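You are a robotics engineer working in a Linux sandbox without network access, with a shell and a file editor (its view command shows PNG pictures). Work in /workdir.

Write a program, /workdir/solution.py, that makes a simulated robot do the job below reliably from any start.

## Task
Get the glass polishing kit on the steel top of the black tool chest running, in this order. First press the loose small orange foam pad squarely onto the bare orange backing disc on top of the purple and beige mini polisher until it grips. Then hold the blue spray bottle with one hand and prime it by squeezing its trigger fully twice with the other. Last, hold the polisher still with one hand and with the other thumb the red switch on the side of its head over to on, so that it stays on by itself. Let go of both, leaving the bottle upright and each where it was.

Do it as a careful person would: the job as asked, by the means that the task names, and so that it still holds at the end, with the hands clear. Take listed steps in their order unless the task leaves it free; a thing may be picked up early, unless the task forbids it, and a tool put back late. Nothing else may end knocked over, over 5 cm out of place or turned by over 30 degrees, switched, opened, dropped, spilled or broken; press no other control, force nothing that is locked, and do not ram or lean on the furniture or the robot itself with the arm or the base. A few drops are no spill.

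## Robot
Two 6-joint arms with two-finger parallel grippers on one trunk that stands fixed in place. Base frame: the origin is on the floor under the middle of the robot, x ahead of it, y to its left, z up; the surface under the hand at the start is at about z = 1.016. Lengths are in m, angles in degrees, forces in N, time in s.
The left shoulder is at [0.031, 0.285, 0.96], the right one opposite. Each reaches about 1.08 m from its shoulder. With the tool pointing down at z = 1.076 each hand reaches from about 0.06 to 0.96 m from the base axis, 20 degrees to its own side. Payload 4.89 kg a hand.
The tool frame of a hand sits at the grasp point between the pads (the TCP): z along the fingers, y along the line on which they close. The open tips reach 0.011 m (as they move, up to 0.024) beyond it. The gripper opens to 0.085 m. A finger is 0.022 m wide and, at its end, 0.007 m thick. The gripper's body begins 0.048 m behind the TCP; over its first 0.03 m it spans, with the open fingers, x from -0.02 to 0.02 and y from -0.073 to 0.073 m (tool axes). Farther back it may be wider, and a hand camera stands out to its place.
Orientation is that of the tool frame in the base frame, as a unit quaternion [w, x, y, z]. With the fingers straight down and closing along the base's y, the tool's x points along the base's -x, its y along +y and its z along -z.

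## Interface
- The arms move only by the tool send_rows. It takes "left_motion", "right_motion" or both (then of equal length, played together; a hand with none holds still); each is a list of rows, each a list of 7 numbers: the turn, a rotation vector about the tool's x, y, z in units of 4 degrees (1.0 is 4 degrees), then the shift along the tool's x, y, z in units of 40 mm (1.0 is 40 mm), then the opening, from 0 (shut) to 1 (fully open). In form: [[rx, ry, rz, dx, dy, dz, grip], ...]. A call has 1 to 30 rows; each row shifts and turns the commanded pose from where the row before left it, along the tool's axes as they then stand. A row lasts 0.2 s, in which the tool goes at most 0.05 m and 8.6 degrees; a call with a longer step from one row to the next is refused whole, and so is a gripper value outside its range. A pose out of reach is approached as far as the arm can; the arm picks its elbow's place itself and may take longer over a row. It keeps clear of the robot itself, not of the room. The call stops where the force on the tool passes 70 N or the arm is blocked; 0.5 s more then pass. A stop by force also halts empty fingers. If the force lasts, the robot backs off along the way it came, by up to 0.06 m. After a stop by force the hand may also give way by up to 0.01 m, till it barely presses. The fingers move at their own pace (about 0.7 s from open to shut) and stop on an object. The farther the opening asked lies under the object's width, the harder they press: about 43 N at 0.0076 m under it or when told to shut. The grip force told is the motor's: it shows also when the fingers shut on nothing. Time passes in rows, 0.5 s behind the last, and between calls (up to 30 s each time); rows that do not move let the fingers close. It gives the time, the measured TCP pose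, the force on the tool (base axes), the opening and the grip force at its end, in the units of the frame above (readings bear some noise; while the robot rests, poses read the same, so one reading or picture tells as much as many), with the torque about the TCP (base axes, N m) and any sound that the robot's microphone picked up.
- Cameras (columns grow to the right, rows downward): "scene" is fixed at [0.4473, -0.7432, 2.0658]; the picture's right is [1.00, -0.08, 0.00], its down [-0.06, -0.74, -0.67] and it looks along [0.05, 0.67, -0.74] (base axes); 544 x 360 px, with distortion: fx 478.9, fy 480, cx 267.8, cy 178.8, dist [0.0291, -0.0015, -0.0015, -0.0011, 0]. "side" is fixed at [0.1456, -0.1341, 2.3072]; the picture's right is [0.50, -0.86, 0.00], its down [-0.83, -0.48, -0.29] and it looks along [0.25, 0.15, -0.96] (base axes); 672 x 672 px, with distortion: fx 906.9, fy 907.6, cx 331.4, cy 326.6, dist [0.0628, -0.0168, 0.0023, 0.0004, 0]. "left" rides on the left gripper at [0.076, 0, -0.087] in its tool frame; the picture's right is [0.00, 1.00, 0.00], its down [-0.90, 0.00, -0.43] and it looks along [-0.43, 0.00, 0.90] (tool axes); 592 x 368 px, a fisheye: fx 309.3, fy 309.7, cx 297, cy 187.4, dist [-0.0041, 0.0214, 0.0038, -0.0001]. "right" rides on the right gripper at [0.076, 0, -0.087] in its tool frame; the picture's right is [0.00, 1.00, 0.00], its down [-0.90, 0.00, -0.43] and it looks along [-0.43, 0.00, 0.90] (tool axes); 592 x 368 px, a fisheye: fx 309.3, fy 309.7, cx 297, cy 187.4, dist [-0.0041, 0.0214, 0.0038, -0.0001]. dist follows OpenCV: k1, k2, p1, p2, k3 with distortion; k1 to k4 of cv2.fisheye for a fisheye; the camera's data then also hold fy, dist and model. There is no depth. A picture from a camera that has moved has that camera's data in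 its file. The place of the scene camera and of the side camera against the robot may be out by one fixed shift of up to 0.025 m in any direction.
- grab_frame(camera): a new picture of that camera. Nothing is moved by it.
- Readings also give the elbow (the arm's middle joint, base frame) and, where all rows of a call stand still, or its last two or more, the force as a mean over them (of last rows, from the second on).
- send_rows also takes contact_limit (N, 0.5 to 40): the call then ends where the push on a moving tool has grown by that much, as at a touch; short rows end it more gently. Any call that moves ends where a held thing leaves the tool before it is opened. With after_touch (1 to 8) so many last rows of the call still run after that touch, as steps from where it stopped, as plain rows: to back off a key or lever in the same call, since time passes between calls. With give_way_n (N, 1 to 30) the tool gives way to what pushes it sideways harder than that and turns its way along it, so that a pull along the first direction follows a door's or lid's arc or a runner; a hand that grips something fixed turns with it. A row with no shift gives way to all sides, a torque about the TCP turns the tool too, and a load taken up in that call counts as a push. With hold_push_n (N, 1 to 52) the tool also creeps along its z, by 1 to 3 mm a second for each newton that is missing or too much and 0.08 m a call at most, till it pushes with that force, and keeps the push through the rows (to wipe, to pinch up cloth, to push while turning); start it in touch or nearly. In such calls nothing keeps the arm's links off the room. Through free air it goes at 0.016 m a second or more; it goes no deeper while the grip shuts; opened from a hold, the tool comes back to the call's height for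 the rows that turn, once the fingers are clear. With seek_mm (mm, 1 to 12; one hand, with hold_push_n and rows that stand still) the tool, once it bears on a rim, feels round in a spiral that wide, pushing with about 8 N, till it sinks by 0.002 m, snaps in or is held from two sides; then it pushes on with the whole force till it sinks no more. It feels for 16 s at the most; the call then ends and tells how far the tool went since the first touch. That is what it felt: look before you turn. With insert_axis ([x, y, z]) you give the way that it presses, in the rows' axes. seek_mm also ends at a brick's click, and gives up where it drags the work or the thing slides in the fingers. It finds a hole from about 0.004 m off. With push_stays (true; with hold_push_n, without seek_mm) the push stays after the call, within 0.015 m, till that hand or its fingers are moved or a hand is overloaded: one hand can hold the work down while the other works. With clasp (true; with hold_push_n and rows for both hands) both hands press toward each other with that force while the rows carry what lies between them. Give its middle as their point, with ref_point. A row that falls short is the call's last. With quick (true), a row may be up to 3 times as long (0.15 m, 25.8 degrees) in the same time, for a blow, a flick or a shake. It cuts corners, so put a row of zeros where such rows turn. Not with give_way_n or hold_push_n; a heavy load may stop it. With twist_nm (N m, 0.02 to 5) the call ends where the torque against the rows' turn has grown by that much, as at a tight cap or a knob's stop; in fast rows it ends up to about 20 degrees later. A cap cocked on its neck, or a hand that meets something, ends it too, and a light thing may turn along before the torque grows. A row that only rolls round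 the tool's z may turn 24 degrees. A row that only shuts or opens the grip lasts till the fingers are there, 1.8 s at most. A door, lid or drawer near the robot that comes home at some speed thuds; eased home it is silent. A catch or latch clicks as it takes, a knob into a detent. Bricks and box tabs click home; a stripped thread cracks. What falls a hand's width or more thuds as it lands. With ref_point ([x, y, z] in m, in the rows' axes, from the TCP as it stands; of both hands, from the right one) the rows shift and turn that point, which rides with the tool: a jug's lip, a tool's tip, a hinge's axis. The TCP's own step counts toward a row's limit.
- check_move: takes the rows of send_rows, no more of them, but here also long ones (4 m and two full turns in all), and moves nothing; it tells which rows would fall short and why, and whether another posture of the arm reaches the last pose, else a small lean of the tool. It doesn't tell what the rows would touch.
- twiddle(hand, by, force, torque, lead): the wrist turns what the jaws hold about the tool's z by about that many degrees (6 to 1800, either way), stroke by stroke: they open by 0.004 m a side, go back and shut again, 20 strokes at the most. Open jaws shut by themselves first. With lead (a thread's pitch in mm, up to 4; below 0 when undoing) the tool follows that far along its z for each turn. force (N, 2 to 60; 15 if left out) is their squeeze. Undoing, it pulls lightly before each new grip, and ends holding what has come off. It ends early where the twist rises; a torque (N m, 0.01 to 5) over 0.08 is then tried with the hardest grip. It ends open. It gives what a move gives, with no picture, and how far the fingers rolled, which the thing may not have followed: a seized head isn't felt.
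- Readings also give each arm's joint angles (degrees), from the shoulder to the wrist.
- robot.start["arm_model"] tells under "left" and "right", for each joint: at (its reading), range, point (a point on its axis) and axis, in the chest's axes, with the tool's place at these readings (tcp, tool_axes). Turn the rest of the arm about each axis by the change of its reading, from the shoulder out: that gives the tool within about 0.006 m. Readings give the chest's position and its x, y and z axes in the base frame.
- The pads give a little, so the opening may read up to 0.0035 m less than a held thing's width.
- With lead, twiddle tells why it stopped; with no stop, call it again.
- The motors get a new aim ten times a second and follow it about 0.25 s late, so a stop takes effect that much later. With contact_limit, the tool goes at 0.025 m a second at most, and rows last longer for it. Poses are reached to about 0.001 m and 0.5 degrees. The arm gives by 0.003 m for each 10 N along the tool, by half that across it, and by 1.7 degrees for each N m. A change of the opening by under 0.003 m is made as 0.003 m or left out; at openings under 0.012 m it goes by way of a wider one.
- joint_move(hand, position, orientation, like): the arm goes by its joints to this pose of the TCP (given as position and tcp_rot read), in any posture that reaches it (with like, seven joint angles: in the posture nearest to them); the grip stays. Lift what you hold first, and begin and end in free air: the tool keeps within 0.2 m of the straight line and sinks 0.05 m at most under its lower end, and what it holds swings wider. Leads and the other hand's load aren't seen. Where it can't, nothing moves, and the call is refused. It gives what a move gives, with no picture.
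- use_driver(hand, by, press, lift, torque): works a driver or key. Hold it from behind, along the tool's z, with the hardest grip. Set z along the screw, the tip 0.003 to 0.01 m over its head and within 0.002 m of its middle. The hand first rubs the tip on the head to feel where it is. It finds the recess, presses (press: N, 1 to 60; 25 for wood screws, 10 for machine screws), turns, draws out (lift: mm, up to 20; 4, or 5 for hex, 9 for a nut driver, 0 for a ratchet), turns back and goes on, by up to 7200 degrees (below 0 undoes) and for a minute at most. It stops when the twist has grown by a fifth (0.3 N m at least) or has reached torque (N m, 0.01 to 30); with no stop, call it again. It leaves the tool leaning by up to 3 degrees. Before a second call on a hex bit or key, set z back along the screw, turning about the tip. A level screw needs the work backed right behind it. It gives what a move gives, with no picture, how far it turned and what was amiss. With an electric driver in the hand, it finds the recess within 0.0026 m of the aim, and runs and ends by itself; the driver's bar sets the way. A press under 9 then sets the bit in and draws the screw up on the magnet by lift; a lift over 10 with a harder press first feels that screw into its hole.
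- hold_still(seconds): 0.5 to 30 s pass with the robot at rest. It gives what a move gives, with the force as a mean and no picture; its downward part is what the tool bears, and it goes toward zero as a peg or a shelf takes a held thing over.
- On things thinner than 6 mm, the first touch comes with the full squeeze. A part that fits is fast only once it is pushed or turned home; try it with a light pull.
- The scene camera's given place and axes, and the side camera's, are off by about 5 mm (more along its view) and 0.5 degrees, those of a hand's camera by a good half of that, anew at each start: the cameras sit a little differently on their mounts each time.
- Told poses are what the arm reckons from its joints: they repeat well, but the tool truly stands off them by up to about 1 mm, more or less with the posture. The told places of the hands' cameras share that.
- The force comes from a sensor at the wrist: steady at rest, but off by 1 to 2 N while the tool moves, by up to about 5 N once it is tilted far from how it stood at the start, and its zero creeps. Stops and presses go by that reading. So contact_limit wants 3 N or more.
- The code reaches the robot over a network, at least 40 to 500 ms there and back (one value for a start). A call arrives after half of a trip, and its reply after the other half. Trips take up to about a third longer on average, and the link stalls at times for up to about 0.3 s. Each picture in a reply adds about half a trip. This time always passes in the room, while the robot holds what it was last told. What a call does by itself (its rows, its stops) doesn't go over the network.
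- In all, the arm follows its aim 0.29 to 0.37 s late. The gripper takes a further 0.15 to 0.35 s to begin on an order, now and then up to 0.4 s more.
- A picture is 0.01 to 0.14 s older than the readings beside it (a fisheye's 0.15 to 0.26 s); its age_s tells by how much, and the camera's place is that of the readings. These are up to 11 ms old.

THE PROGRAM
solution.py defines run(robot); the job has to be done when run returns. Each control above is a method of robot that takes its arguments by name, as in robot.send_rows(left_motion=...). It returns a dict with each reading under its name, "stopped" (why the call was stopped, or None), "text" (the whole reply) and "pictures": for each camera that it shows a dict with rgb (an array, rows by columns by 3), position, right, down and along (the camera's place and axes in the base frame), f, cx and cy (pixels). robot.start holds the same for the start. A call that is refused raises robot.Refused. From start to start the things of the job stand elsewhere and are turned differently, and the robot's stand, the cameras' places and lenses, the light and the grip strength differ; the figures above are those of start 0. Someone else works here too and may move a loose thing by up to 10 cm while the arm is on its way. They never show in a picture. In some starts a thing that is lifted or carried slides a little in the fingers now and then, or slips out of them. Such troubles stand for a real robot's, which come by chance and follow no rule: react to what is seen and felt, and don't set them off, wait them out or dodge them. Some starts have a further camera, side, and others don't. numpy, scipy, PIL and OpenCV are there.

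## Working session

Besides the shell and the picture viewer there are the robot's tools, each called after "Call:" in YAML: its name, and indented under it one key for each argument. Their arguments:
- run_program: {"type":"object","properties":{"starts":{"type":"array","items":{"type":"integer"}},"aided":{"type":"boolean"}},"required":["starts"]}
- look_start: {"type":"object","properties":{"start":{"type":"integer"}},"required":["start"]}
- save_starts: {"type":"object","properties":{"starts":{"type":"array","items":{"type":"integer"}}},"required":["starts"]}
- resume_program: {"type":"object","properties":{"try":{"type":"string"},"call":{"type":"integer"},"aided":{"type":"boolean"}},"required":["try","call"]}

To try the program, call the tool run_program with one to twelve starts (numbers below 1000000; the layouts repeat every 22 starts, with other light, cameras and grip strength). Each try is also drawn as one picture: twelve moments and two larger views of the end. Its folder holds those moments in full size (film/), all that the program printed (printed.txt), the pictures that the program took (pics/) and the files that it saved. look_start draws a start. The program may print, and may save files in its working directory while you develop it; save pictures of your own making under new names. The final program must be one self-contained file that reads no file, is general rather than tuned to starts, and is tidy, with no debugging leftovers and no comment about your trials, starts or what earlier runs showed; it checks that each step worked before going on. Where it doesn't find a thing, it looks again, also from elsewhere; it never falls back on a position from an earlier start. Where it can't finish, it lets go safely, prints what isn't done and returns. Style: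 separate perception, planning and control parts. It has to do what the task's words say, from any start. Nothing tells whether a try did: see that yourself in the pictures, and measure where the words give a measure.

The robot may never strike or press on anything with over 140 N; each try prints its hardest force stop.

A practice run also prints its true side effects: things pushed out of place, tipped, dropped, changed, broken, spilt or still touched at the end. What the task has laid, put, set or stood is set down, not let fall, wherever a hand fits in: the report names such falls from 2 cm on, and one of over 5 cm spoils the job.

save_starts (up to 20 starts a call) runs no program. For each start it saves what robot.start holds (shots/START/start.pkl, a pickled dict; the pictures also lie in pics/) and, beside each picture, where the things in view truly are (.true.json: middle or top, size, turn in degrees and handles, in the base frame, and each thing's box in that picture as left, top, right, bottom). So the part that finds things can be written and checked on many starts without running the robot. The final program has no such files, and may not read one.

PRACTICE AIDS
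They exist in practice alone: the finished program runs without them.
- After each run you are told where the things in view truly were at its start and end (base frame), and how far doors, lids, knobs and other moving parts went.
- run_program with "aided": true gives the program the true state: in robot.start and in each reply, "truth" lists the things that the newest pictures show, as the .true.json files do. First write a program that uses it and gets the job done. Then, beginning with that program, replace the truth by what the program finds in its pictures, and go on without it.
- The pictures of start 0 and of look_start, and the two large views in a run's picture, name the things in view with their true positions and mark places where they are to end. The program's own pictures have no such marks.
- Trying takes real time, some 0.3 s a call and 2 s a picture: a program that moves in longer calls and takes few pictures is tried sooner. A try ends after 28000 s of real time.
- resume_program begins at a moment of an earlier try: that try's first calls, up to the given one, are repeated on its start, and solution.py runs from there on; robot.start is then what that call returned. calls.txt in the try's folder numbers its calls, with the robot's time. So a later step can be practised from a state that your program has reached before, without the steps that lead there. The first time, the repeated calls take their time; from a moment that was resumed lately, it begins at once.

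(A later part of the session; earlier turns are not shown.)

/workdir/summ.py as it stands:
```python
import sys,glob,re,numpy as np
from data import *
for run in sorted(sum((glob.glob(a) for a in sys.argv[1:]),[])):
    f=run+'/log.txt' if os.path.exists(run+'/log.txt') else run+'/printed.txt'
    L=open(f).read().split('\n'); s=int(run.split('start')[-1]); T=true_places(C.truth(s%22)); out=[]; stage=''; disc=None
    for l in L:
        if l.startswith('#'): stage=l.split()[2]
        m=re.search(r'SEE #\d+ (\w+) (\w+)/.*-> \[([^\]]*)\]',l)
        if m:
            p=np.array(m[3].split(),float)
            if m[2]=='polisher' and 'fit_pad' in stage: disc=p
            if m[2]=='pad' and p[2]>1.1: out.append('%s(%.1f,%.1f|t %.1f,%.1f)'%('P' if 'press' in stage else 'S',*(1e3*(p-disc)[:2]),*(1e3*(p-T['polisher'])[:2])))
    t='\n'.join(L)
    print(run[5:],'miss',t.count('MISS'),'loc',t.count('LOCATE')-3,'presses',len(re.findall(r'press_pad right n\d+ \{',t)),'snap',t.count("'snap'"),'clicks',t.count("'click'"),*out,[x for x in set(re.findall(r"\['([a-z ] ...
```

Call:
run_program:
  starts: [126,1005,2010,3021,4038,5007,6012,7777,8080,9119,12345,54321]

```text
start 126: the program ran to its end; ended at 78 s after 39 calls; force stops 0; side effects: none; picture: runs/010_start126/film.png
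truly, at the start (base frame, m): mini polisher backing plate middle [0.6, -0.02, 1.108], turned to 0.0 degrees (shut 0.0, open 360.0); glass cleaner spray bottle middle [0.468, 0.28, 1.128], turned 55.0 degrees; spray trigger middle [0.448, 0.252, 1.192], turned to -0.0 degrees (shut 0.0, open 18.0); mini polisher middle [0.6, 0.08, 1.058], turned -90.0 degrees; mini polisher switch middle [0.559, -0.02, 1.046], turned to -7.0 degrees (shut -7.0, open 7.0); pack charge button middle [0.588, 0.201, 1.12], slid to -0.0 (shut 0.0, open 0.003); battery pack two middle [0.6, 0.171, 1.088], turned -90.0 degrees; chest key middle [0.47, -0.209, 1.02], turned -90.0 degrees; mini polisher speed dial middle [0.6, 0.241, 1.038], turned to 0.0 degrees (shut 0.0, open 135.0); chest lock knob middle [0.379, 0.015, 0.947], turned to 0.0 degrees (shut 0.0, open 90.0)
truly, at the end (base frame, m): mini polisher backing plate middle [0.6, -0.02, 1.108], turned to -0.0 degrees (shut 0.0, open 360.0); glass cleaner spray bottle middle [0.468, 0.28, 1.128], turned 55.0 degrees; spray trigger middle [0.448, 0.252, 1.192], turned to -0.0 degrees (shut 0.0, open 18.0); mini polisher middle [0.6, 0.08, 1.058], turned -90.0 degrees; mini polisher switch middle [0.559, -0.02, 1.046], turned to -7.0 degrees (shut -7.0, open 7.0); chest key middle [0.47, -0.209, 1.02], turned -90.0 degrees; pack charge button middle [0.588, 0.201, 1.12], slid to -0.0 (shut 0.0, open 0.003); battery pack two middle [0.6, 0.171, 1.088], turned -90.0 degrees; mini polisher speed dial middle [0.6, 0.241, 1.038], turned to 0.0 degrees (shut 0.0, open 135.0); small cutting pad middle [0.6, -0.02, 1.125], turned -90.0 degrees
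truly, parts that move: mini polisher backing plate turns from 0 (shut) to 360 (open) degrees: 0 at the start, 0 to 0 on the way, -0 at the end; spray trigger turns from 0 (shut) to 18 (open) degrees: -0 at the start, -0 to -0 on the way, -0 at the end; mini polisher switch turns from -7 (shut) to 7 (open) degrees: -7 at the start, -7 to -7 on the way, -7 at the end; pack charge button slides from 0 (shut) to 3 (open) mm: -0 at the start, -0 to -0 on the way, -0 at the end; mini polisher speed dial turns from 0 (shut) to 135 (open) degrees: 0 at the start, 0 to 0 on the way, 0 at the end; chest lock knob turns from 0 (shut) to 90 (open) degrees: 0 at the start, 0 to 0 on the way, 0 at the end; tablet power key slides from 0 (shut) to 3 (open) mm: -0 at the start, -0 to -0 on the way, -0 at the end; wide top chest drawer slides from 0 (shut) to 464 (open) mm: 0 at the start, 0 to 0 on the way, 0 at the end
Done: finding the kit
Done: fitting the pad
Stopped because the left hand has no clear way. Not done: priming the bottle, switching the polisher on

start 1005: the program ran to its end; ended at 195 s after 106 calls; force stops 0; side effects: none; picture: runs/010_start1005/film.png
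truly, at the start (base frame, m): mini polisher backing plate middle [0.7, -0.12, 1.108], turned to 0.0 degrees (shut 0.0, open 360.0); glass cleaner spray bottle middle [0.584, 0.221, 1.128], turned 72.0 degrees; spray trigger middle [0.573, 0.188, 1.192], turned to -0.0 degrees (shut 0.0, open 18.0); mini polisher middle [0.7, -0.02, 1.058], turned -90.0 degrees; mini polisher switch middle [0.659, -0.12, 1.046], turned to -7.0 degrees (shut -7.0, open 7.0); pack charge button middle [0.688, 0.101, 1.12], slid to -0.0 (shut 0.0, open 0.003); battery pack two middle [0.7, 0.071, 1.088], turned -90.0 degrees; chest lock knob middle [0.479, -0.085, 0.947], turned to 0.0 degrees (shut 0.0, open 90.0); mini polisher speed dial middle [0.7, 0.141, 1.038], turned to 0.0 degrees (shut 0.0, open 135.0); chest key middle [0.57, -0.309, 1.02], turned -90.0 degrees
truly, at the end (base frame, m): mini polisher backing plate middle [0.696, -0.12, 1.108], turned to 10193.1 degrees (shut 0.0, open 360.0); glass cleaner spray bottle middle [0.582, 0.214, 1.128], turned 66.0 degrees; spray trigger middle [0.568, 0.183, 1.192], turned to -0.0 degrees (shut 0.0, open 18.0); mini polisher middle [0.697, -0.02, 1.058], turned -90.0 degrees; mini polisher switch middle [0.655, -0.12, 1.046], turned to 7.0 degrees (shut -7.0, open 7.0); chest key middle [0.57, -0.309, 1.02], turned -90.0 degrees; small cutting pad middle [0.696, -0.12, 1.125], turned 23.0 degrees; chest lock knob middle [0.479, -0.085, 0.947], turned to 0.0 degrees (shut 0.0, open 90.0); pack charge button middle [0.685, 0.101, 1.12], slid to -0.0 (shut 0.0, open 0.003)
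truly, parts that move: mini polisher backing plate turns from 0 (shut) to 360 (open) degrees: 0 at the start, -0.1 to 10193.1 on the way, 10193.1 at the end; spray trigger turns from 0 (shut) to 18 (open) degrees: -0 at the start, -0 to 18 on the way, -0 at the end; mini polisher switch turns from -7 (shut) to 7 (open) degrees: -7 at the start, -7 to 7 on the way, 7 at the end; pack charge button slides from 0 (shut) to 3 (open) mm: -0 at the start, -0 to -0 on the way, -0 at the end; chest lock knob turns from 0 (shut) to 90 (open) degrees: 0 at the start, 0 to 0 on the way, 0 at the end; mini polisher speed dial turns from 0 (shut) to 135 (open) degrees: 0 at the start, 0 to 0 on the way, 0 at the end; tablet power key slides from 0 (shut) to 3 (open) mm: -0 at the start, -0 to -0 on the way, -0 at the end; wide top chest drawer slides from 0 (shut) to 464 (open) mm: 0 at the start, 0 to 0 on the way, 0 at the end
Done: finding the kit
Done: fitting the pad
Done: priming the bottle
Done: switching the polisher on

start 2010: the program ran to its end; ended at 145 s after 84 calls; force stops 0; side effects: none; picture: runs/010_start2010/film.png
truly, at the start (base frame, m): mini polisher backing plate middle [0.65, -0.12, 1.108], turned to 0.0 degrees (shut 0.0, open 360.0); glass cleaner spray bottle middle [0.537, 0.179, 1.128], turned 80.0 degrees; spray trigger middle [0.531, 0.145, 1.192], turned to -0.0 degrees (shut 0.0, open 18.0); mini polisher middle [0.65, -0.02, 1.058], turned -90.0 degrees; mini polisher switch middle [0.609, -0.12, 1.046], turned to -7.0 degrees (shut -7.0, open 7.0); pack charge button middle [0.638, 0.101, 1.12], slid to -0.0 (shut 0.0, open 0.003); chest key middle [0.52, -0.309, 1.02], turned -90.0 degrees; battery pack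 two middle [0.65, 0.071, 1.088], turned -90.0 degrees; mini polisher speed dial middle [0.65, 0.141, 1.038], turned to 0.0 degrees (shut 0.0, open 135.0); chest lock knob middle [0.429, -0.085, 0.947], turned to 0.0 degrees (shut 0.0, open 90.0)
truly, at the end (base frame, m): mini polisher backing plate middle [0.648, -0.121, 1.108], turned to 9638.4 degrees (shut 0.0, open 360.0); glass cleaner spray bottle middle [0.537, 0.178, 1.128], turned 80.0 degrees; spray trigger middle [0.531, 0.144, 1.192], turned to -0.0 degrees (shut 0.0, open 18.0); mini polisher middle [0.647, -0.02, 1.058], turned -89.0 degrees; mini polisher switch middle [0.607, -0.121, 1.046], turned to 7.0 degrees (shut -7.0, open 7.0); chest key middle [0.52, -0.309, 1.02], turned -90.0 degrees; small cutting pad middle [0.648, -0.121, 1.125], turned -171.0 degrees; pack charge button middle [0.634, 0.1, 1.12], slid to -0.0 (shut 0.0, open 0.003); chest lock knob middle [0.429, -0.085, 0.947], turned to 0.0 degrees (shut 0.0, open 90.0); mini polisher speed dial middle [0.646, 0.14, 1.038], turned to 0.0 degrees (shut 0.0, open 135.0)
truly, parts that move: mini polisher backing plate turns from 0 (shut) to 360 (open) degrees: 0 at the start, 0 to 9638.4 on the way, 9638.4 at the end; spray trigger turns from 0 (shut) to 18 (open) degrees: -0 at the start, -0 to 18 on the way, -0 at the end; mini polisher switch turns from -7 (shut) to 7 (open) degrees: -7 at the start, -7 to 7 on the way, 7 at the end; pack charge button slides from 0 (shut) to 3 (open) mm: -0 at the start, -0 to -0 on the way, -0 at the end; mini polisher speed dial turns from 0 (shut) to 135 (open) degrees: 0 at the start, 0 to 0 on the way, 0 at the end; chest lock knob turns from 0 (shut) to 90 (open) degrees: 0 at the start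, 0 to 0 on the way, 0 at the end; tablet power key slides from 0 (shut) to 3 (open) mm: -0 at the start, -0 to -0 on the way, -0 at the end; wide top chest drawer slides from 0 (shut) to 464 (open) mm: 0 at the start, 0 to 0 on the way, 0 at the end
Done: finding the kit
Done: fitting the pad
Done: priming the bottle
Done: switching the polisher on

start 3021: the program ran to its end; ended at 143 s after 80 calls; force stops 0; side effects: none; picture: runs/010_start3021/film.png
truly, at the start (base frame, m): mini polisher backing plate middle [0.65, -0.12, 1.108], turned to 0.0 degrees (shut 0.0, open 360.0); glass cleaner spray bottle middle [0.589, 0.263, 1.128], turned 89.0 degrees; spray trigger middle [0.589, 0.229, 1.192], turned to -0.0 degrees (shut 0.0, open 18.0); mini polisher middle [0.65, -0.02, 1.058], turned -90.0 degrees; mini polisher switch middle [0.609, -0.12, 1.046], turned to -7.0 degrees (shut -7.0, open 7.0); pack charge button middle [0.638, 0.101, 1.12], slid to -0.0 (shut 0.0, open 0.003); battery pack two middle [0.65, 0.071, 1.088], turned -90.0 degrees; mini polisher speed dial middle [0.65, 0.141, 1.038], turned to 0.0 degrees (shut 0.0, open 135.0); chest lock knob middle [0.429, -0.085, 0.947], turned to 0.0 degrees (shut 0.0, open 90.0); chest key middle [0.52, -0.309, 1.02], turned -90.0 degrees
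truly, at the end (base frame, m): mini polisher backing plate middle [0.65, -0.12, 1.108], turned to 9173.6 degrees (shut 0.0, open 360.0); glass cleaner spray bottle middle [0.589, 0.259, 1.128], turned 86.0 degrees; spray trigger middle [0.587, 0.224, 1.192], turned to -0.0 degrees (shut 0.0, open 18.0); mini polisher middle [0.649, -0.019, 1.058], turned -90.0 degrees; mini polisher switch middle [0.609, -0.12, 1.046], turned to 7.0 degrees (shut -7.0, open 7.0); chest key middle [0.52, -0.309, 1.02], turned -90.0 degrees; small cutting pad middle [0.65, -0.12, 1.125], turned 83.0 degrees; pack charge button middle [0.637, 0.101, 1.12], slid to -0.0 (shut 0.0, open 0.003); chest lock knob middle [0.429, -0.085, 0.947], turned to 0.0 degrees (shut 0.0, open 90.0); mini polisher speed dial middle [0.649, 0.141, 1.038], turned to 0.0 degrees (shut 0.0, open 135.0)
truly, parts that move: mini polisher backing plate turns from 0 (shut) to 360 (open) degrees: 0 at the start, 0 to 9173.6 on the way, 9173.6 at the end; spray trigger turns from 0 (shut) to 18 (open) degrees: -0 at the start, -0 to 18 on the way, -0 at the end; mini polisher switch turns from -7 (shut) to 7 (open) degrees: -7 at the start, -7 to 7 on the way, 7 at the end; pack charge button slides from 0 (shut) to 3 (open) mm: -0 at the start, -0 to -0 on the way, -0 at the end; mini polisher speed dial turns from 0 (shut) to 135 (open) degrees: 0 at the start, 0 to 0 on the way, 0 at the end; chest lock knob turns from 0 (shut) to 90 (open) degrees: 0 at the start, 0 to 0 on the way, 0 at the end; tablet power key slides from 0 (shut) to 3 (open) mm: -0 at the start, -0 to -0 on the way, -0 at the end; wide top chest drawer slides from 0 (shut) to 464 (open) mm: 0 at the start, 0 to 0 on the way, 0 at the end
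Done: finding the kit
Done: fitting the pad
Done: priming the bottle
Done: switching the polisher on

start 4038: the program ran to its end; ended at 163 s after 85 calls; force stops 0; side effects: none; picture: runs/010_start4038/film.png
truly, at the start (base frame, m): mini polisher backing plate middle [0.65, -0.12, 1.108], turned to 0.0 degrees (shut 0.0, open 360.0); glass cleaner spray bottle middle [0.618, 0.308, 1.128], turned 76.0 degrees; spray trigger middle [0.61, 0.274, 1.192], turned to -0.0 degrees (shut 0.0, open 18.0); mini polisher middle [0.65, -0.02, 1.058], turned -90.0 degrees; mini polisher switch middle [0.609, -0.12, 1.046], turned to -7.0 degrees (shut -7.0, open 7.0); pack charge button middle [0.638, 0.101, 1.12], slid to -0.0 (shut 0.0, open 0.003); battery pack two middle [0.65, 0.071, 1.088], turned -90.0 degrees; chest key middle [0.52, -0.309, 1.02], turned -90.0 degrees; chest lock knob middle [0.429, -0.085, 0.947], turned to 0.0 degrees (shut 0.0, open 90.0); mini polisher speed dial middle [0.65, 0.141, 1.038], turned to 0.0 degrees (shut 0.0, open 135.0)
truly, at the end (base frame, m): mini polisher backing plate middle [0.65, -0.12, 1.108], turned to 9606.7 degrees (shut 0.0, open 360.0); glass cleaner spray bottle middle [0.618, 0.305, 1.128], turned 75.0 degrees; spray trigger middle [0.609, 0.271, 1.192], turned to -0.0 degrees (shut 0.0, open 18.0); mini polisher middle [0.65, -0.02, 1.058], turned -90.0 degrees; mini polisher switch middle [0.609, -0.12, 1.046], turned to 7.0 degrees (shut -7.0, open 7.0); chest key middle [0.52, -0.309, 1.02], turned -90.0 degrees; small cutting pad middle [0.65, -0.12, 1.125], turned 157.0 degrees; chest lock knob middle [0.429, -0.085, 0.947], turned to 0.0 degrees (shut 0.0, open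 90.0); pack charge button middle [0.638, 0.101, 1.12], slid to -0.0 (shut 0.0, open 0.003)
truly, parts that move: mini polisher backing plate turns from 0 (shut) to 360 (open) degrees: 0 at the start, 0 to 9606.7 on the way, 9606.7 at the end; spray trigger turns from 0 (shut) to 18 (open) degrees: -0 at the start, -0 to 18 on the way, -0 at the end; mini polisher switch turns from -7 (shut) to 7 (open) degrees: -7 at the start, -7 to 7 on the way, 7 at the end; pack charge button slides from 0 (shut) to 3 (open) mm: -0 at the start, -0 to -0 on the way, -0 at the end; chest lock knob turns from 0 (shut) to 90 (open) degrees: 0 at the start, 0 to 0 on the way, 0 at the end; mini polisher speed dial turns from 0 (shut) to 135 (open) degrees: 0 at the start, 0 to 0 on the way, 0 at the end; tablet power key slides from 0 (shut) to 3 (open) mm: -0 at the start, -0 to -0 on the way, -0 at the end; wide top chest drawer slides from 0 (shut) to 464 (open) mm: 0 at the start, 0 to 0 on the way, 0 at the end
Done: finding the kit
Done: fitting the pad
Done: priming the bottle
Done: switching the polisher on

start 5007: the program ran to its end; ended at 185 s after 85 calls; force stops 0; side effects: none; picture: runs/010_start5007/film.png
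truly, at the start (base frame, m): mini polisher backing plate middle [0.7, -0.07, 1.108], turned to 0.0 degrees (shut 0.0, open 360.0); glass cleaner spray bottle middle [0.601, 0.128, 1.128], turned 102.0 degrees; spray trigger middle [0.608, 0.094, 1.192], turned to -0.0 degrees (shut 0.0, open 18.0); mini polisher middle [0.7, 0.031, 1.058], turned -90.0 degrees; mini polisher switch middle [0.659, -0.07, 1.046], turned to -7.0 degrees (shut -7.0, open 7.0); chest key middle [0.57, -0.258, 1.02], turned -90.0 degrees; pack charge button middle [0.688, 0.151, 1.12], slid to -0.0 (shut 0.0, open 0.003); chest lock knob middle [0.479, -0.035, 0.947], turned to 0.0 degrees (shut 0.0, open 90.0); battery pack two middle [0.7, 0.121, 1.088], turned -90.0 degrees; mini polisher speed dial middle [0.7, 0.191, 1.038], turned to 0.0 degrees (shut 0.0, open 135.0); small cutting pad middle [0.86, -0.2, 1.027], turned -90.0 degrees
truly, at the end (base frame, m): mini polisher backing plate middle [0.701, -0.07, 1.108], turned to 11144.0 degrees (shut 0.0, open 360.0); glass cleaner spray bottle middle [0.601, 0.126, 1.128], turned 101.0 degrees; spray trigger middle [0.608, 0.093, 1.192], turned to -0.0 degrees (shut 0.0, open 18.0); mini polisher middle [0.7, 0.031, 1.058], turned -90.0 degrees; mini polisher switch middle [0.66, -0.07, 1.046], turned to 7.0 degrees (shut -7.0, open 7.0); chest key middle [0.57, -0.258, 1.02], turned -90.0 degrees; pack charge button middle [0.688, 0.151, 1.12], slid to -0.0 (shut 0.0, open 0.003); small cutting pad middle [0.701, -0.07, 1.125], turned -106.0 degrees
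truly, parts that move: mini polisher backing plate turns from 0 (shut) to 360 (open) degrees: 0 at the start, 0 to 11144 on the way, 11144 at the end; spray trigger turns from 0 (shut) to 18 (open) degrees: -0 at the start, -0 to 18 on the way, -0 at the end; mini polisher switch turns from -7 (shut) to 7 (open) degrees: -7 at the start, -7 to 7 on the way, 7 at the end; pack charge button slides from 0 (shut) to 3 (open) mm: -0 at the start, -0 to -0 on the way, -0 at the end; chest lock knob turns from 0 (shut) to 90 (open) degrees: 0 at the start, 0 to 0 on the way, 0 at the end; mini polisher speed dial turns from 0 (shut) to 135 (open) degrees: 0 at the start, 0 to 0 on the way, 0 at the end; tablet power key slides from 0 (shut) to 3 (open) mm: -0 at the start, -0 to -0 on the way, -0 at the end; wide top chest drawer slides from 0 (shut) to 464 (open) mm: 0 at the start, 0 to 0 on the way, 0 at the end
Done: finding the kit
Done: fitting the pad
Done: priming the bottle
Done: switching the polisher on

start 6012: the program ran to its end; ended at 177 s after 83 calls; force stops 0; side effects: none; picture: runs/010_start6012/film.png
truly, at the start (base frame, m): mini polisher backing plate middle [0.7, -0.02, 1.108], turned to 0.0 degrees (shut 0.0, open 360.0); glass cleaner spray bottle middle [0.593, 0.212, 1.128], turned 65.0 degrees; spray trigger middle [0.578, 0.181, 1.192], turned to -0.0 degrees (shut 0.0, open 18.0); mini polisher middle [0.7, 0.081, 1.058], turned -90.0 degrees; mini polisher switch middle [0.659, -0.02, 1.046], turned to -7.0 degrees (shut -7.0, open 7.0); pack charge button middle [0.688, 0.201, 1.12], slid to -0.0 (shut 0.0, open 0.003); battery pack two middle [0.7, 0.171, 1.088], turned -90.0 degrees; mini polisher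 speed dial middle [0.7, 0.241, 1.038], turned to 0.0 degrees (shut 0.0, open 135.0); chest key middle [0.57, -0.208, 1.02], turned -90.0 degrees; chest lock knob middle [0.479, 0.015, 0.947], turned to 0.0 degrees (shut 0.0, open 90.0)
truly, at the end (base frame, m): mini polisher backing plate middle [0.7, -0.02, 1.108], turned to 12792.1 degrees (shut 0.0, open 360.0); glass cleaner spray bottle middle [0.592, 0.211, 1.128], turned 64.0 degrees; spray trigger middle [0.577, 0.179, 1.192], turned to -0.0 degrees (shut 0.0, open 18.0); mini polisher middle [0.699, 0.081, 1.058], turned -90.0 degrees; mini polisher switch middle [0.659, -0.02, 1.046], turned to 7.0 degrees (shut -7.0, open 7.0); chest key middle [0.57, -0.208, 1.02], turned -90.0 degrees; pack charge button middle [0.686, 0.201, 1.12], slid to -0.0 (shut 0.0, open 0.003); battery pack two middle [0.699, 0.171, 1.088], turned -90.0 degrees
truly, parts that move: mini polisher backing plate turns from 0 (shut) to 360 (open) degrees: 0 at the start, 0 to 12792.1 on the way, 12792.1 at the end; spray trigger turns from 0 (shut) to 18 (open) degrees: -0 at the start, -0 to 18 on the way, -0 at the end; mini polisher switch turns from -7 (shut) to 7 (open) degrees: -7 at the start, -7 to 7 on the way, 7 at the end; pack charge button slides from 0 (shut) to 3 (open) mm: -0 at the start, -0 to -0 on the way, -0 at the end; mini polisher speed dial turns from 0 (shut) to 135 (open) degrees: 0 at the start, 0 to 0 on the way, 0 at the end; chest lock knob turns from 0 (shut) to 90 (open) degrees: 0 at the start, 0 to 0 on the way, 0 at the end; tablet power key slides from 0 (shut) to 3 (open) mm: -0 at the start, -0 to -0 on the way, -0 at the end; wide top chest drawer slides from 0 (shut) to 464 (open) mm: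 0 at the start, 0 to 0 on the way, 0 at the end
Done: finding the kit
Done: fitting the pad
Done: priming the bottle
Done: switching the polisher on

start 7777: the program ran to its end; ended at 142 s after 81 calls; force stops 0; side effects: none; picture: runs/010_start7777/film.png
truly, at the start (base frame, m): mini polisher backing plate middle [0.6, -0.07, 1.108], turned to 0.0 degrees (shut 0.0, open 360.0); glass cleaner spray bottle middle [0.429, 0.227, 1.128], turned 93.0 degrees; spray trigger middle [0.431, 0.193, 1.192], turned to -0.0 degrees (shut 0.0, open 18.0); mini polisher middle [0.6, 0.03, 1.058], turned -90.0 degrees; mini polisher switch middle [0.559, -0.07, 1.046], turned to -7.0 degrees (shut -7.0, open 7.0); pack charge button middle [0.588, 0.151, 1.12], slid to -0.0 (shut 0.0, open 0.003); chest key middle [0.47, -0.259, 1.02], turned -90.0 degrees; battery pack two middle [0.6, 0.121, 1.088], turned -90.0 degrees; mini polisher speed dial middle [0.6, 0.191, 1.038], turned to 0.0 degrees (shut 0.0, open 135.0); chest lock knob middle [0.379, -0.035, 0.947], turned to 0.0 degrees (shut 0.0, open 90.0)
truly, at the end (base frame, m): mini polisher backing plate middle [0.6, -0.07, 1.108], turned to 8840.8 degrees (shut 0.0, open 360.0); glass cleaner spray bottle middle [0.43, 0.226, 1.128], turned 92.0 degrees; spray trigger middle [0.431, 0.192, 1.192], turned to -0.0 degrees (shut 0.0, open 18.0); mini polisher middle [0.601, 0.031, 1.058], turned -90.0 degrees; mini polisher switch middle [0.559, -0.07, 1.046], turned to 7.0 degrees (shut -7.0, open 7.0); chest key middle [0.47, -0.259, 1.02], turned -90.0 degrees; pack charge button middle [0.589, 0.151, 1.12], slid to -0.0 (shut 0.0, open 0.003); small cutting pad middle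 [0.6, -0.07, 1.125], turned 110.0 degrees; battery pack two middle [0.601, 0.121, 1.088], turned -90.0 degrees; mini polisher speed dial middle [0.602, 0.191, 1.038], turned to 0.0 degrees (shut 0.0, open 135.0); chest lock knob middle [0.379, -0.035, 0.947], turned to 0.0 degrees (shut 0.0, open 90.0)
truly, parts that move: mini polisher backing plate turns from 0 (shut) to 360 (open) degrees: 0 at the start, 0 to 8840.8 on the way, 8840.8 at the end; spray trigger turns from 0 (shut) to 18 (open) degrees: -0 at the start, -0 to 18 on the way, -0 at the end; mini polisher switch turns from -7 (shut) to 7 (open) degrees: -7 at the start, -7 to 7 on the way, 7 at the end; pack charge button slides from 0 (shut) to 3 (open) mm: -0 at the start, -0 to -0 on the way, -0 at the end; mini polisher speed dial turns from 0 (shut) to 135 (open) degrees: 0 at the start, 0 to 0 on the way, 0 at the end; chest lock knob turns from 0 (shut) to 90 (open) degrees: 0 at the start, 0 to 0 on the way, 0 at the end; tablet power key slides from 0 (shut) to 3 (open) mm: -0 at the start, -0 to -0 on the way, -0 at the end; wide top chest drawer slides from 0 (shut) to 464 (open) mm: 0 at the start, 0 to 0 on the way, 0 at the end
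Done: finding the kit
Done: fitting the pad
Done: priming the bottle
Done: switching the polisher on

start 8080: the program ran to its end; ended at 153 s after 82 calls; force stops 0; side effects: none; picture: runs/010_start8080/film.png
truly, at the start (base frame, m): mini polisher backing plate middle [0.7, -0.02, 1.108], turned to 0.0 degrees (shut 0.0, open 360.0); glass cleaner spray bottle middle [0.593, 0.212, 1.128], turned 65.0 degrees; spray trigger middle [0.578, 0.181, 1.192], turned to -0.0 degrees (shut 0.0, open 18.0); mini polisher middle [0.7, 0.08, 1.058], turned -90.0 degrees; mini polisher switch middle [0.659, -0.02, 1.046], turned to -7.0 degrees (shut -7.0, open 7.0); chest key middle [0.57, -0.209, 1.02], turned -90.0 degrees; pack charge button middle [0.688, 0.201, 1.12], slid to -0.0 (shut 0.0, open 0.003); chest lock knob middle [0.479, 0.015, 0.947], turned to 0.0 degrees (shut 0.0, open 90.0); battery pack two middle [0.7, 0.171, 1.088], turned -90.0 degrees; mini polisher speed dial middle [0.7, 0.241, 1.038], turned to 0.0 degrees (shut 0.0, open 135.0)
truly, at the end (base frame, m): mini polisher backing plate middle [0.703, -0.02, 1.108], turned to 9617.3 degrees (shut 0.0, open 360.0); glass cleaner spray bottle middle [0.593, 0.213, 1.128], turned 65.0 degrees; spray trigger middle [0.578, 0.181, 1.192], turned to -0.0 degrees (shut 0.0, open 18.0); mini polisher middle [0.702, 0.08, 1.058], turned -89.0 degrees; mini polisher switch middle [0.662, -0.021, 1.046], turned to 7.0 degrees (shut -7.0, open 7.0); chest key middle [0.57, -0.209, 1.02], turned -90.0 degrees; pack charge button middle [0.689, 0.201, 1.12], slid to -0.0 (shut 0.0, open 0.003); battery pack two middle [0.701, 0.171, 1.088], turned -89.0 degrees
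truly, parts that move: mini polisher backing plate turns from 0 (shut) to 360 (open) degrees: 0 at the start, 0 to 9617.3 on the way, 9617.3 at the end; spray trigger turns from 0 (shut) to 18 (open) degrees: -0 at the start, -0 to 18 on the way, -0 at the end; mini polisher switch turns from -7 (shut) to 7 (open) degrees: -7 at the start, -7 to 7 on the way, 7 at the end; pack charge button slides from 0 (shut) to 3 (open) mm: -0 at the start, -0 to -0 on the way, -0 at the end; chest lock knob turns from 0 (shut) to 90 (open) degrees: 0 at the start, 0 to 0 on the way, 0 at the end; mini polisher speed dial turns from 0 (shut) to 135 (open) degrees: 0 at the start, 0 to 0 on the way, 0 at the end; tablet power key slides from 0 (shut) to 3 (open) mm: -0 at the start, -0 to -0 on the way, -0 at the end; wide top chest drawer slides from 0 (shut) to 464 (open) mm: 0 at the start, 0 to 0 on the way, 0 at the end
Done: finding the kit
Done: fitting the pad
Done: priming the bottle
Done: switching the polisher on

start 9119: the program ran to its end; ended at 144 s after 83 calls; force stops 0; side effects: none; picture: runs/010_start9119/film.png
truly, at the start (base frame, m): mini polisher backing plate middle [0.6, -0.07, 1.108], turned to 0.0 degrees (shut 0.0, open 360.0); glass cleaner spray bottle middle [0.429, 0.227, 1.128], turned 93.0 degrees; spray trigger middle [0.431, 0.193, 1.192], turned to -0.0 degrees (shut 0.0, open 18.0); mini polisher middle [0.6, 0.03, 1.058], turned -90.0 degrees; mini polisher switch middle [0.559, -0.07, 1.046], turned to -7.0 degrees (shut -7.0, open 7.0); pack charge button middle [0.588, 0.151, 1.12], slid to -0.0 (shut 0.0, open 0.003); battery pack two middle [0.6, 0.121, 1.088], turned -90.0 degrees; chest key middle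 [0.47, -0.259, 1.02], turned -90.0 degrees; mini polisher speed dial middle [0.6, 0.191, 1.038], turned to 0.0 degrees (shut 0.0, open 135.0); chest lock knob middle [0.379, -0.035, 0.947], turned to 0.0 degrees (shut 0.0, open 90.0); small cutting pad middle [0.76, -0.2, 1.027], turned -90.0 degrees
truly, at the end (base frame, m): mini polisher backing plate middle [0.601, -0.07, 1.108], turned to 8978.2 degrees (shut 0.0, open 360.0); glass cleaner spray bottle middle [0.43, 0.232, 1.128], turned 95.0 degrees; spray trigger middle [0.433, 0.197, 1.192], turned to -0.0 degrees (shut 0.0, open 18.0); mini polisher middle [0.601, 0.031, 1.058], turned -90.0 degrees; mini polisher switch middle [0.56, -0.07, 1.046], turned to 7.0 degrees (shut -7.0, open 7.0); chest key middle [0.47, -0.259, 1.02], turned -90.0 degrees; pack charge button middle [0.588, 0.151, 1.12], slid to -0.0 (shut 0.0, open 0.003); small cutting pad middle [0.601, -0.07, 1.125], turned -112.0 degrees; battery pack two middle [0.6, 0.121, 1.088], turned -90.0 degrees; mini polisher speed dial middle [0.6, 0.191, 1.038], turned to 0.0 degrees (shut 0.0, open 135.0); chest lock knob middle [0.379, -0.035, 0.947], turned to 0.0 degrees (shut 0.0, open 90.0)
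truly, parts that move: mini polisher backing plate turns from 0 (shut) to 360 (open) degrees: 0 at the start, 0 to 8978.2 on the way, 8978.2 at the end; spray trigger turns from 0 (shut) to 18 (open) degrees: -0 at the start, -0 to 18 on the way, -0 at the end; mini polisher switch turns from -7 (shut) to 7 (open) degrees: -7 at the start, -7 to 7 on the way, 7 at the end; pack charge button slides from 0 (shut) to 3 (open) mm: -0 at the start, -0 to -0 on the way, -0 at the end; mini polisher speed dial turns from 0 (shut) to 135 (open) degrees: 0 at the start, 0 to 0 on the way, 0 at the end; chest lock knob turns from 0 (shut) to 90 (open) degrees: 0 at the start, 0 to 0 on the way, 0 at the end; tablet power key slides from 0 (shut) to 3 (open) mm: -0 at the start, -0 to -0 on the way, -0 at the end; wide top chest drawer slides from 0 (shut) to 464 (open) mm: 0 at the start, 0 to 0 on the way, 0 at the end
Done: finding the kit
Done: fitting the pad
Done: priming the bottle
Done: switching the polisher on

start 12345: the program ran to its end; ended at 165 s after 78 calls; force stops 0; side effects: none; picture: runs/010_start12345/film.png
truly, at the start (base frame, m): mini polisher backing plate middle [0.65, -0.12, 1.108], turned to 0.0 degrees (shut 0.0, open 360.0); glass cleaner spray bottle middle [0.505, 0.156, 1.128], turned 50.0 degrees; spray trigger middle [0.483, 0.13, 1.192], turned to -0.0 degrees (shut 0.0, open 18.0); mini polisher middle [0.65, -0.019, 1.058], turned -90.0 degrees; mini polisher switch middle [0.609, -0.12, 1.046], turned to -7.0 degrees (shut -7.0, open 7.0); pack charge button middle [0.638, 0.101, 1.12], slid to -0.0 (shut 0.0, open 0.003); chest key middle [0.52, -0.308, 1.02], turned -90.0 degrees; chest lock knob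 middle [0.429, -0.085, 0.947], turned to 0.0 degrees (shut 0.0, open 90.0); battery pack two middle [0.65, 0.071, 1.088], turned -90.0 degrees; mini polisher speed dial middle [0.65, 0.141, 1.038], turned to 0.0 degrees (shut 0.0, open 135.0)
truly, at the end (base frame, m): mini polisher backing plate middle [0.652, -0.12, 1.108], turned to 11212.6 degrees (shut 0.0, open 360.0); glass cleaner spray bottle middle [0.505, 0.156, 1.128], turned 49.0 degrees; spray trigger middle [0.482, 0.13, 1.192], turned to -0.0 degrees (shut 0.0, open 18.0); mini polisher middle [0.652, -0.02, 1.058], turned -90.0 degrees; mini polisher switch middle [0.611, -0.121, 1.046], turned to 7.0 degrees (shut -7.0, open 7.0); chest key middle [0.52, -0.308, 1.02], turned -90.0 degrees; small cutting pad middle [0.652, -0.12, 1.125], turned -37.0 degrees; chest lock knob middle [0.429, -0.085, 0.947], turned to 0.0 degrees (shut 0.0, open 90.0); pack charge button middle [0.639, 0.101, 1.12], slid to -0.0 (shut 0.0, open 0.003); mini polisher speed dial middle [0.65, 0.141, 1.038], turned to 0.0 degrees (shut 0.0, open 135.0)
truly, parts that move: mini polisher backing plate turns from 0 (shut) to 360 (open) degrees: 0 at the start, 0 to 11212.6 on the way, 11212.6 at the end; spray trigger turns from 0 (shut) to 18 (open) degrees: -0 at the start, -0 to 18 on the way, -0 at the end; mini polisher switch turns from -7 (shut) to 7 (open) degrees: -7 at the start, -7 to 7 on the way, 7 at the end; pack charge button slides from 0 (shut) to 3 (open) mm: -0 at the start, -0 to -0 on the way, -0 at the end; chest lock knob turns from 0 (shut) to 90 (open) degrees: 0 at the start, 0 to 0 on the way, 0 at the end; mini polisher speed dial turns from 0 (shut) to 135 (open) degrees: 0 at the start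, 0 to 0 on the way, 0 at the end; tablet power key slides from 0 (shut) to 3 (open) mm: -0 at the start, -0 to -0 on the way, -0 at the end; wide top chest drawer slides from 0 (shut) to 464 (open) mm: 0 at the start, 0 to 0 on the way, 0 at the end
Done: finding the kit
Done: fitting the pad
Done: priming the bottle
Done: switching the polisher on

start 54321: the program ran to its end; ended at 180 s after 82 calls; force stops 0; side effects: none; picture: runs/010_start54321/film.png
truly, at the start (base frame, m): mini polisher backing plate middle [0.65, -0.12, 1.108], turned to 0.0 degrees (shut 0.0, open 360.0); glass cleaner spray bottle middle [0.505, 0.156, 1.128], turned 49.0 degrees; spray trigger middle [0.483, 0.13, 1.192], turned to -0.0 degrees (shut 0.0, open 18.0); mini polisher middle [0.65, -0.02, 1.058], turned -90.0 degrees; mini polisher switch middle [0.609, -0.12, 1.046], turned to -7.0 degrees (shut -7.0, open 7.0); pack charge button middle [0.638, 0.101, 1.12], slid to -0.0 (shut 0.0, open 0.003); chest key middle [0.52, -0.309, 1.02], turned -90.0 degrees; battery pack two middle [0.65, 0.071, 1.088], turned -90.0 degrees; chest lock knob middle [0.429, -0.085, 0.947], turned to 0.0 degrees (shut 0.0, open 90.0); mini polisher speed dial middle [0.65, 0.141, 1.038], turned to 0.0 degrees (shut 0.0, open 135.0)
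truly, at the end (base frame, m): mini polisher backing plate middle [0.65, -0.12, 1.108], turned to 11350.0 degrees (shut 0.0, open 360.0); glass cleaner spray bottle middle [0.507, 0.157, 1.128], turned 51.0 degrees; spray trigger middle [0.485, 0.131, 1.192], turned to -0.0 degrees (shut 0.0, open 18.0); mini polisher middle [0.65, -0.019, 1.058], turned -90.0 degrees; mini polisher switch middle [0.609, -0.12, 1.046], turned to 7.0 degrees (shut -7.0, open 7.0); chest key middle [0.52, -0.309, 1.02], turned -90.0 degrees; small cutting pad middle [0.65, -0.12, 1.125], turned 100.0 degrees; chest lock knob middle [0.429, -0.085, 0.947], turned to 0.0 degrees (shut 0.0, open 90.0); pack charge button middle [0.638, 0.101, 1.12], slid to -0.0 (shut 0.0, open 0.003)
truly, parts that move: mini polisher backing plate turns from 0 (shut) to 360 (open) degrees: 0 at the start, 0 to 11350 on the way, 11350 at the end; spray trigger turns from 0 (shut) to 18 (open) degrees: -0 at the start, -0 to 18 on the way, -0 at the end; mini polisher switch turns from -7 (shut) to 7 (open) degrees: -7 at the start, -7 to 7 on the way, 7 at the end; pack charge button slides from 0 (shut) to 3 (open) mm: -0 at the start, -0 to -0 on the way, -0 at the end; chest lock knob turns from 0 (shut) to 90 (open) degrees: 0 at the start, 0 to 0 on the way, 0 at the end; mini polisher speed dial turns from 0 (shut) to 135 (open) degrees: 0 at the start, 0 to 0 on the way, 0 at the end; tablet power key slides from 0 (shut) to 3 (open) mm: -0 at the start, -0 to -0 on the way, -0 at the end; wide top chest drawer slides from 0 (shut) to 464 (open) mm: 0 at the start, 0 to 0 on the way, 0 at the end
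Done: finding the kit
Done: fitting the pad
Done: priming the bottle
Done: switching the polisher on
```

```bash
cd /workdir && tail -22 runs/010_start126/log.txt | cut -c1-240; python summ.py 'runs/010_*'; grep -h INHAND runs/010_*/log.txt | tr '\n' ' '; grep -v "^   SEE" runs/010_start1005/log.txt | awk '{print $3}' | uniq -c | head -70 | tr '\n' ';'
```

```text
   SEE #19 right polisher/3 seen[ 0.6012 -0.0208  1.016  91.1743] shown[1. 0. 0.] -> [ 0.6001 -0.0185  1.016  89.6593] sd[0.7 0.7 0.6 0.6] cam[ 2.8 -1.4  0.2]
   INHAND [-1.1  1.5  0. ]
#20 t39.0 fit_pad>set_pad>lay_pad>carry>go right n7  p[ 0.6016 -0.0196  1.1527] f[ 0.4 -0.6 -0.4] w0.0603 g5.2  
#21 t42.2 fit_pad>set_pad>lay_pad right n17 {'contact_limit': 3.0} p[ 0.6018 -0.0195  1.1391] f[-0.3  0.3  0.8] w0.0603 g5.9 stopped in row 12 (right hand): TOUCH 
#22 t43.9 fit_pad>set_pad right n1  p[ 0.6018 -0.0195  1.1391] f[-0.1  0.9  0.2] w0.0853 g0.0  
#23 t45.6 fit_pad>set_pad right n3  p[ 0.6015 -0.0198  1.166 ] f[ 0.1 -0.1 -0.5] w0.0853 g0.1  
#24 t47.3 fit_pad>set_pad>reach>go right n3  p[ 0.5998 -0.0193  1.1678] f[ 0.2  0.  -0.5] w0.0853 g0.2  
   SEE #25 right pad/1 seen[ 0.6023 -0.0209  1.1157 88.8108] shown[1.] -> [ 0.6011 -0.018   1.115  88.8336] sd[1.2 1.  0.7 4.8] cam[ 2.8 -1.4  0.2]
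#26 t49.6 fit_pad>press_pad right n3  p[ 0.6006 -0.0185  1.1699] f[ 0.3 -0.2 -0.7] w0.0853 g0.2  
#27 t51.9 fit_pad>press_pad right n1  p[ 0.6006 -0.0185  1.1699] f[ 0.4 -0.2 -0.5] w0.0000 g29.8  
#28 t56.5 fit_pad>press_pad right n28 {'contact_limit': 22.0} p[ 0.5997 -0.0188  1.1606] f[-0.5 -0.1  1. ] w0.0000 g29.7 stopped in row 18 (right hand): TOUCH ['snap']
#29 t58.2 fit_pad>press_pad right n3  p[ 0.602  -0.0177  1.1691] f[ 0.   0.1 -0.6] w0.0000 g30.0  
#30 t60.9 fit_pad>press_pad right n1  p[ 0.602  -0.0177  1.1692] f[ 0.   0.1 -0.3] w0.0853 g0.0  
   SEE #31 right pad/1 seen[ 0.6001 -0.0214  1.1148 87.2502] shown[1.] -> [ 0.5998 -0.0183  1.1149 88.0075] sd[1.  0.9 0.6 3.4] cam[ 2.8 -1.4  0.1]
#32 t64.8 prime_bottle>reach>go right n11  p[ 0.3624 -0.2801  1.3061] f[ 0.1  0.  -0.2] w0.0853 g0.0  
#33 t66.5 prime_bottle>reach>go right n3  p[ 0.3603 -0.2806  1.3064] f[ 0.2 -0.1  0. ] w0.0853 g0.1  
#34 t68.8 prime_bottle>hold>close_in>reach>go left n6  p[0.4155 0.3121 1.2965] f[-1.1 -0.3 -0.3] w0.0853 g0.1  
   SEE #35 left bottle/2 seen[  0.4695   0.287    1.0175 233.5069] shown[0.97 1.  ] -> [  0.4703   0.2868   1.016  233.8589] sd[3.5 3.1 0.7 0.8] cam[ 0.2 -0.4  0.8]
#36 t71.5 prime_bottle>hold>close_in>reach>go left n8  p[0.413  0.3245 1.193 ] f[-1.5 -0.6 -0.9] w0.0853 g0.0  
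#37 t72.9 prime_bottle>hold>close_in>reach>go left n4  p[0.413  0.3245 1.193 ] f[-2.2 -0.6 -0.9] w0.0853 g0.0  
#38 t74.6 withdraw>go right n3  p[ 0.3603 -0.2805  1.3064] f[ 0.5 -0.1  0.2] w0.0853 g0.1  
#39 t77.7 withdraw>go left n10  p[0.3593 0.3298 1.326 ] f[ 0.3  0.4 -0.9] w0.0853 g0.1  
010_start1005 miss 0 loc 0 presses 1 snap 1 clicks 3 S(2.0,-0.2|t -0.3,-0.2) S(-0.3,0.7|t -2.6,0.7) P(-0.7,0.4|t -3.0,0.4) 
010_start12345 miss 0 loc 0 presses 1 snap 1 clicks 3 S(0.2,0.0|t 2.3,-0.8) P(-0.3,0.1|t 1.8,-0.7) 
010_start126 miss 0 loc 0 presses 1 snap 1 clicks 0 S(1.0,0.5|t 1.1,2.0) P(-0.3,0.2|t -0.2,1.7) 
010_start2010 miss 0 loc 0 presses 1 snap 1 clicks 2 S(0.7,0.1|t -1.1,0.6) P(0.5,0.0|t -1.3,0.5) 
010_start3021 miss 0 loc 0 presses 1 snap 1 clicks 3 S(0.8,0.3|t 2.6,-0.6) P(0.8,0.2|t 2.6,-0.7) 
010_start4038 miss 0 loc 0 presses 1 snap 1 clicks 3 S(-0.3,0.0|t -1.8,-1.5) P(-0.7,0.0|t -2.2,-1.5) 
010_start5007 miss 0 loc 0 presses 1 snap 1 clicks 3 S(1.0,0.2|t 2.5,-1.0) P(0.5,0.2|t 2.0,-1.0) 
010_start54321 miss 0 loc 0 presses 1 snap 1 clicks 3 S(0.7,0.6|t 0.7,2.1) P(0.5,0.4|t 0.5,1.9) 
010_start6012 miss 0 loc 0 presses 1 snap 1 clicks 3 S(0.9,0.3|t 1.6,-0.8) P(0.5,0.1|t 1.2,-1.0) 
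010_start7777 miss 0 loc 0 presses 1 snap 1 clicks 3 S(0.2,-0.3|t -0.7,0.8) P(-0.2,-0.3|t -1.1,0.8) 
010_start8080 miss 0 loc 0 presses 1 snap 1 clicks 3 S(0.1,0.2|t 2.6,-0.7) P(-0.2,0.0|t 2.3,-0.9) 
010_start9119 miss 0 loc 0 presses 1 snap 1 clicks 3 S(0.0,0.4|t 1.2,1.3) P(-0.3,0.3|t 0.9,1.2) 
   INHAND [-1.2  0.3  0. ]    INHAND [-0.  -0.8 -0. ]    INHAND [-1.1  1.5  0. ]    INHAND [-0.2  0.6  0. ]    INHAND [-1.9 -0.4  0. ]    INHAND [-0.1 -1.6 -0. ]    INHAND [-1.8 -1.   0. ]    INHAND [-0.7  1.4  0. ]    INHAND [-1.3 -1.9 -0. ]    INHAND [0.3 0.5 0. ]    INHAND [-1.  -0.1 -0. ]    INHAND [-0.1  1.2 -0. ]       3 [;      1 survey;      2 survey>close_in>reach>go;      1 survey>reach>go;      2 survey>close_in>reach>go;      3 fit_pad>take_pad>close_in>reach>go;      1 fit_pad>take_pad>reach>go;      2 fit_pad>take_pad;      1 fit_pad>set_pad>lay_pad>carry>go;      1 fit_pad>set_pad>lay_pad>sight_disc>carry>go;      1 0.3;      1 fit_pad>set_pad>lay_pad>carry>go;      1 fit_pad>set_pad>lay_pad;      2 fit_pad>set_pad;      1 fit_pad>set_pad>reach>go;      1 fit_pad>take_pad>reach>go;      2 fit_pad>take_pad;      2 fit_pad>set_pad>lay_pad>carry>go;      1 fit_pad>set_pad>lay_pad;      2 fit_pad>set_pad;      1 fit_pad>set_pad>reach>go;      5 fit_pad>press_pad;      2 prime_bottle>reach>go;      2 prime_bottle>hold>close_in>reach>go;      1 prime_bottle>hold>reach>go;      2 prime_bottle>hold;      1 prime_bottle>aim_at>reach>go;      1 prime_bottle>reach>go;      2 prime_bottle;      8 prime_bottle>squeeze_trigger;      2 prime_bottle;      1 prime_bottle>reach>go;      2 prime_bottle>release;      1 switch_on>hold>close_in>reach>go;      1 switch_on>hold>reach>go;      2 switch_on>hold;      1 switch_on>aim_at>reach>go;      1 switch_on>thumb_switch;      1 switch_on>thumb_switch>reach>go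;      4 switch_on>thumb_switch;      1 switch_on>reach>go;      1 switch_on;      1 switch_on>aim_at>reach>go;      1 switch_on>thumb_switch;      1 switch_on>thumb_switch>reach>go;      6 switch_on>thumb_switch;      1 switch_on>reach>go;      1 switch_on;      1 [;      3 switch_on>release;      1 [;      2 withdraw>go;
```

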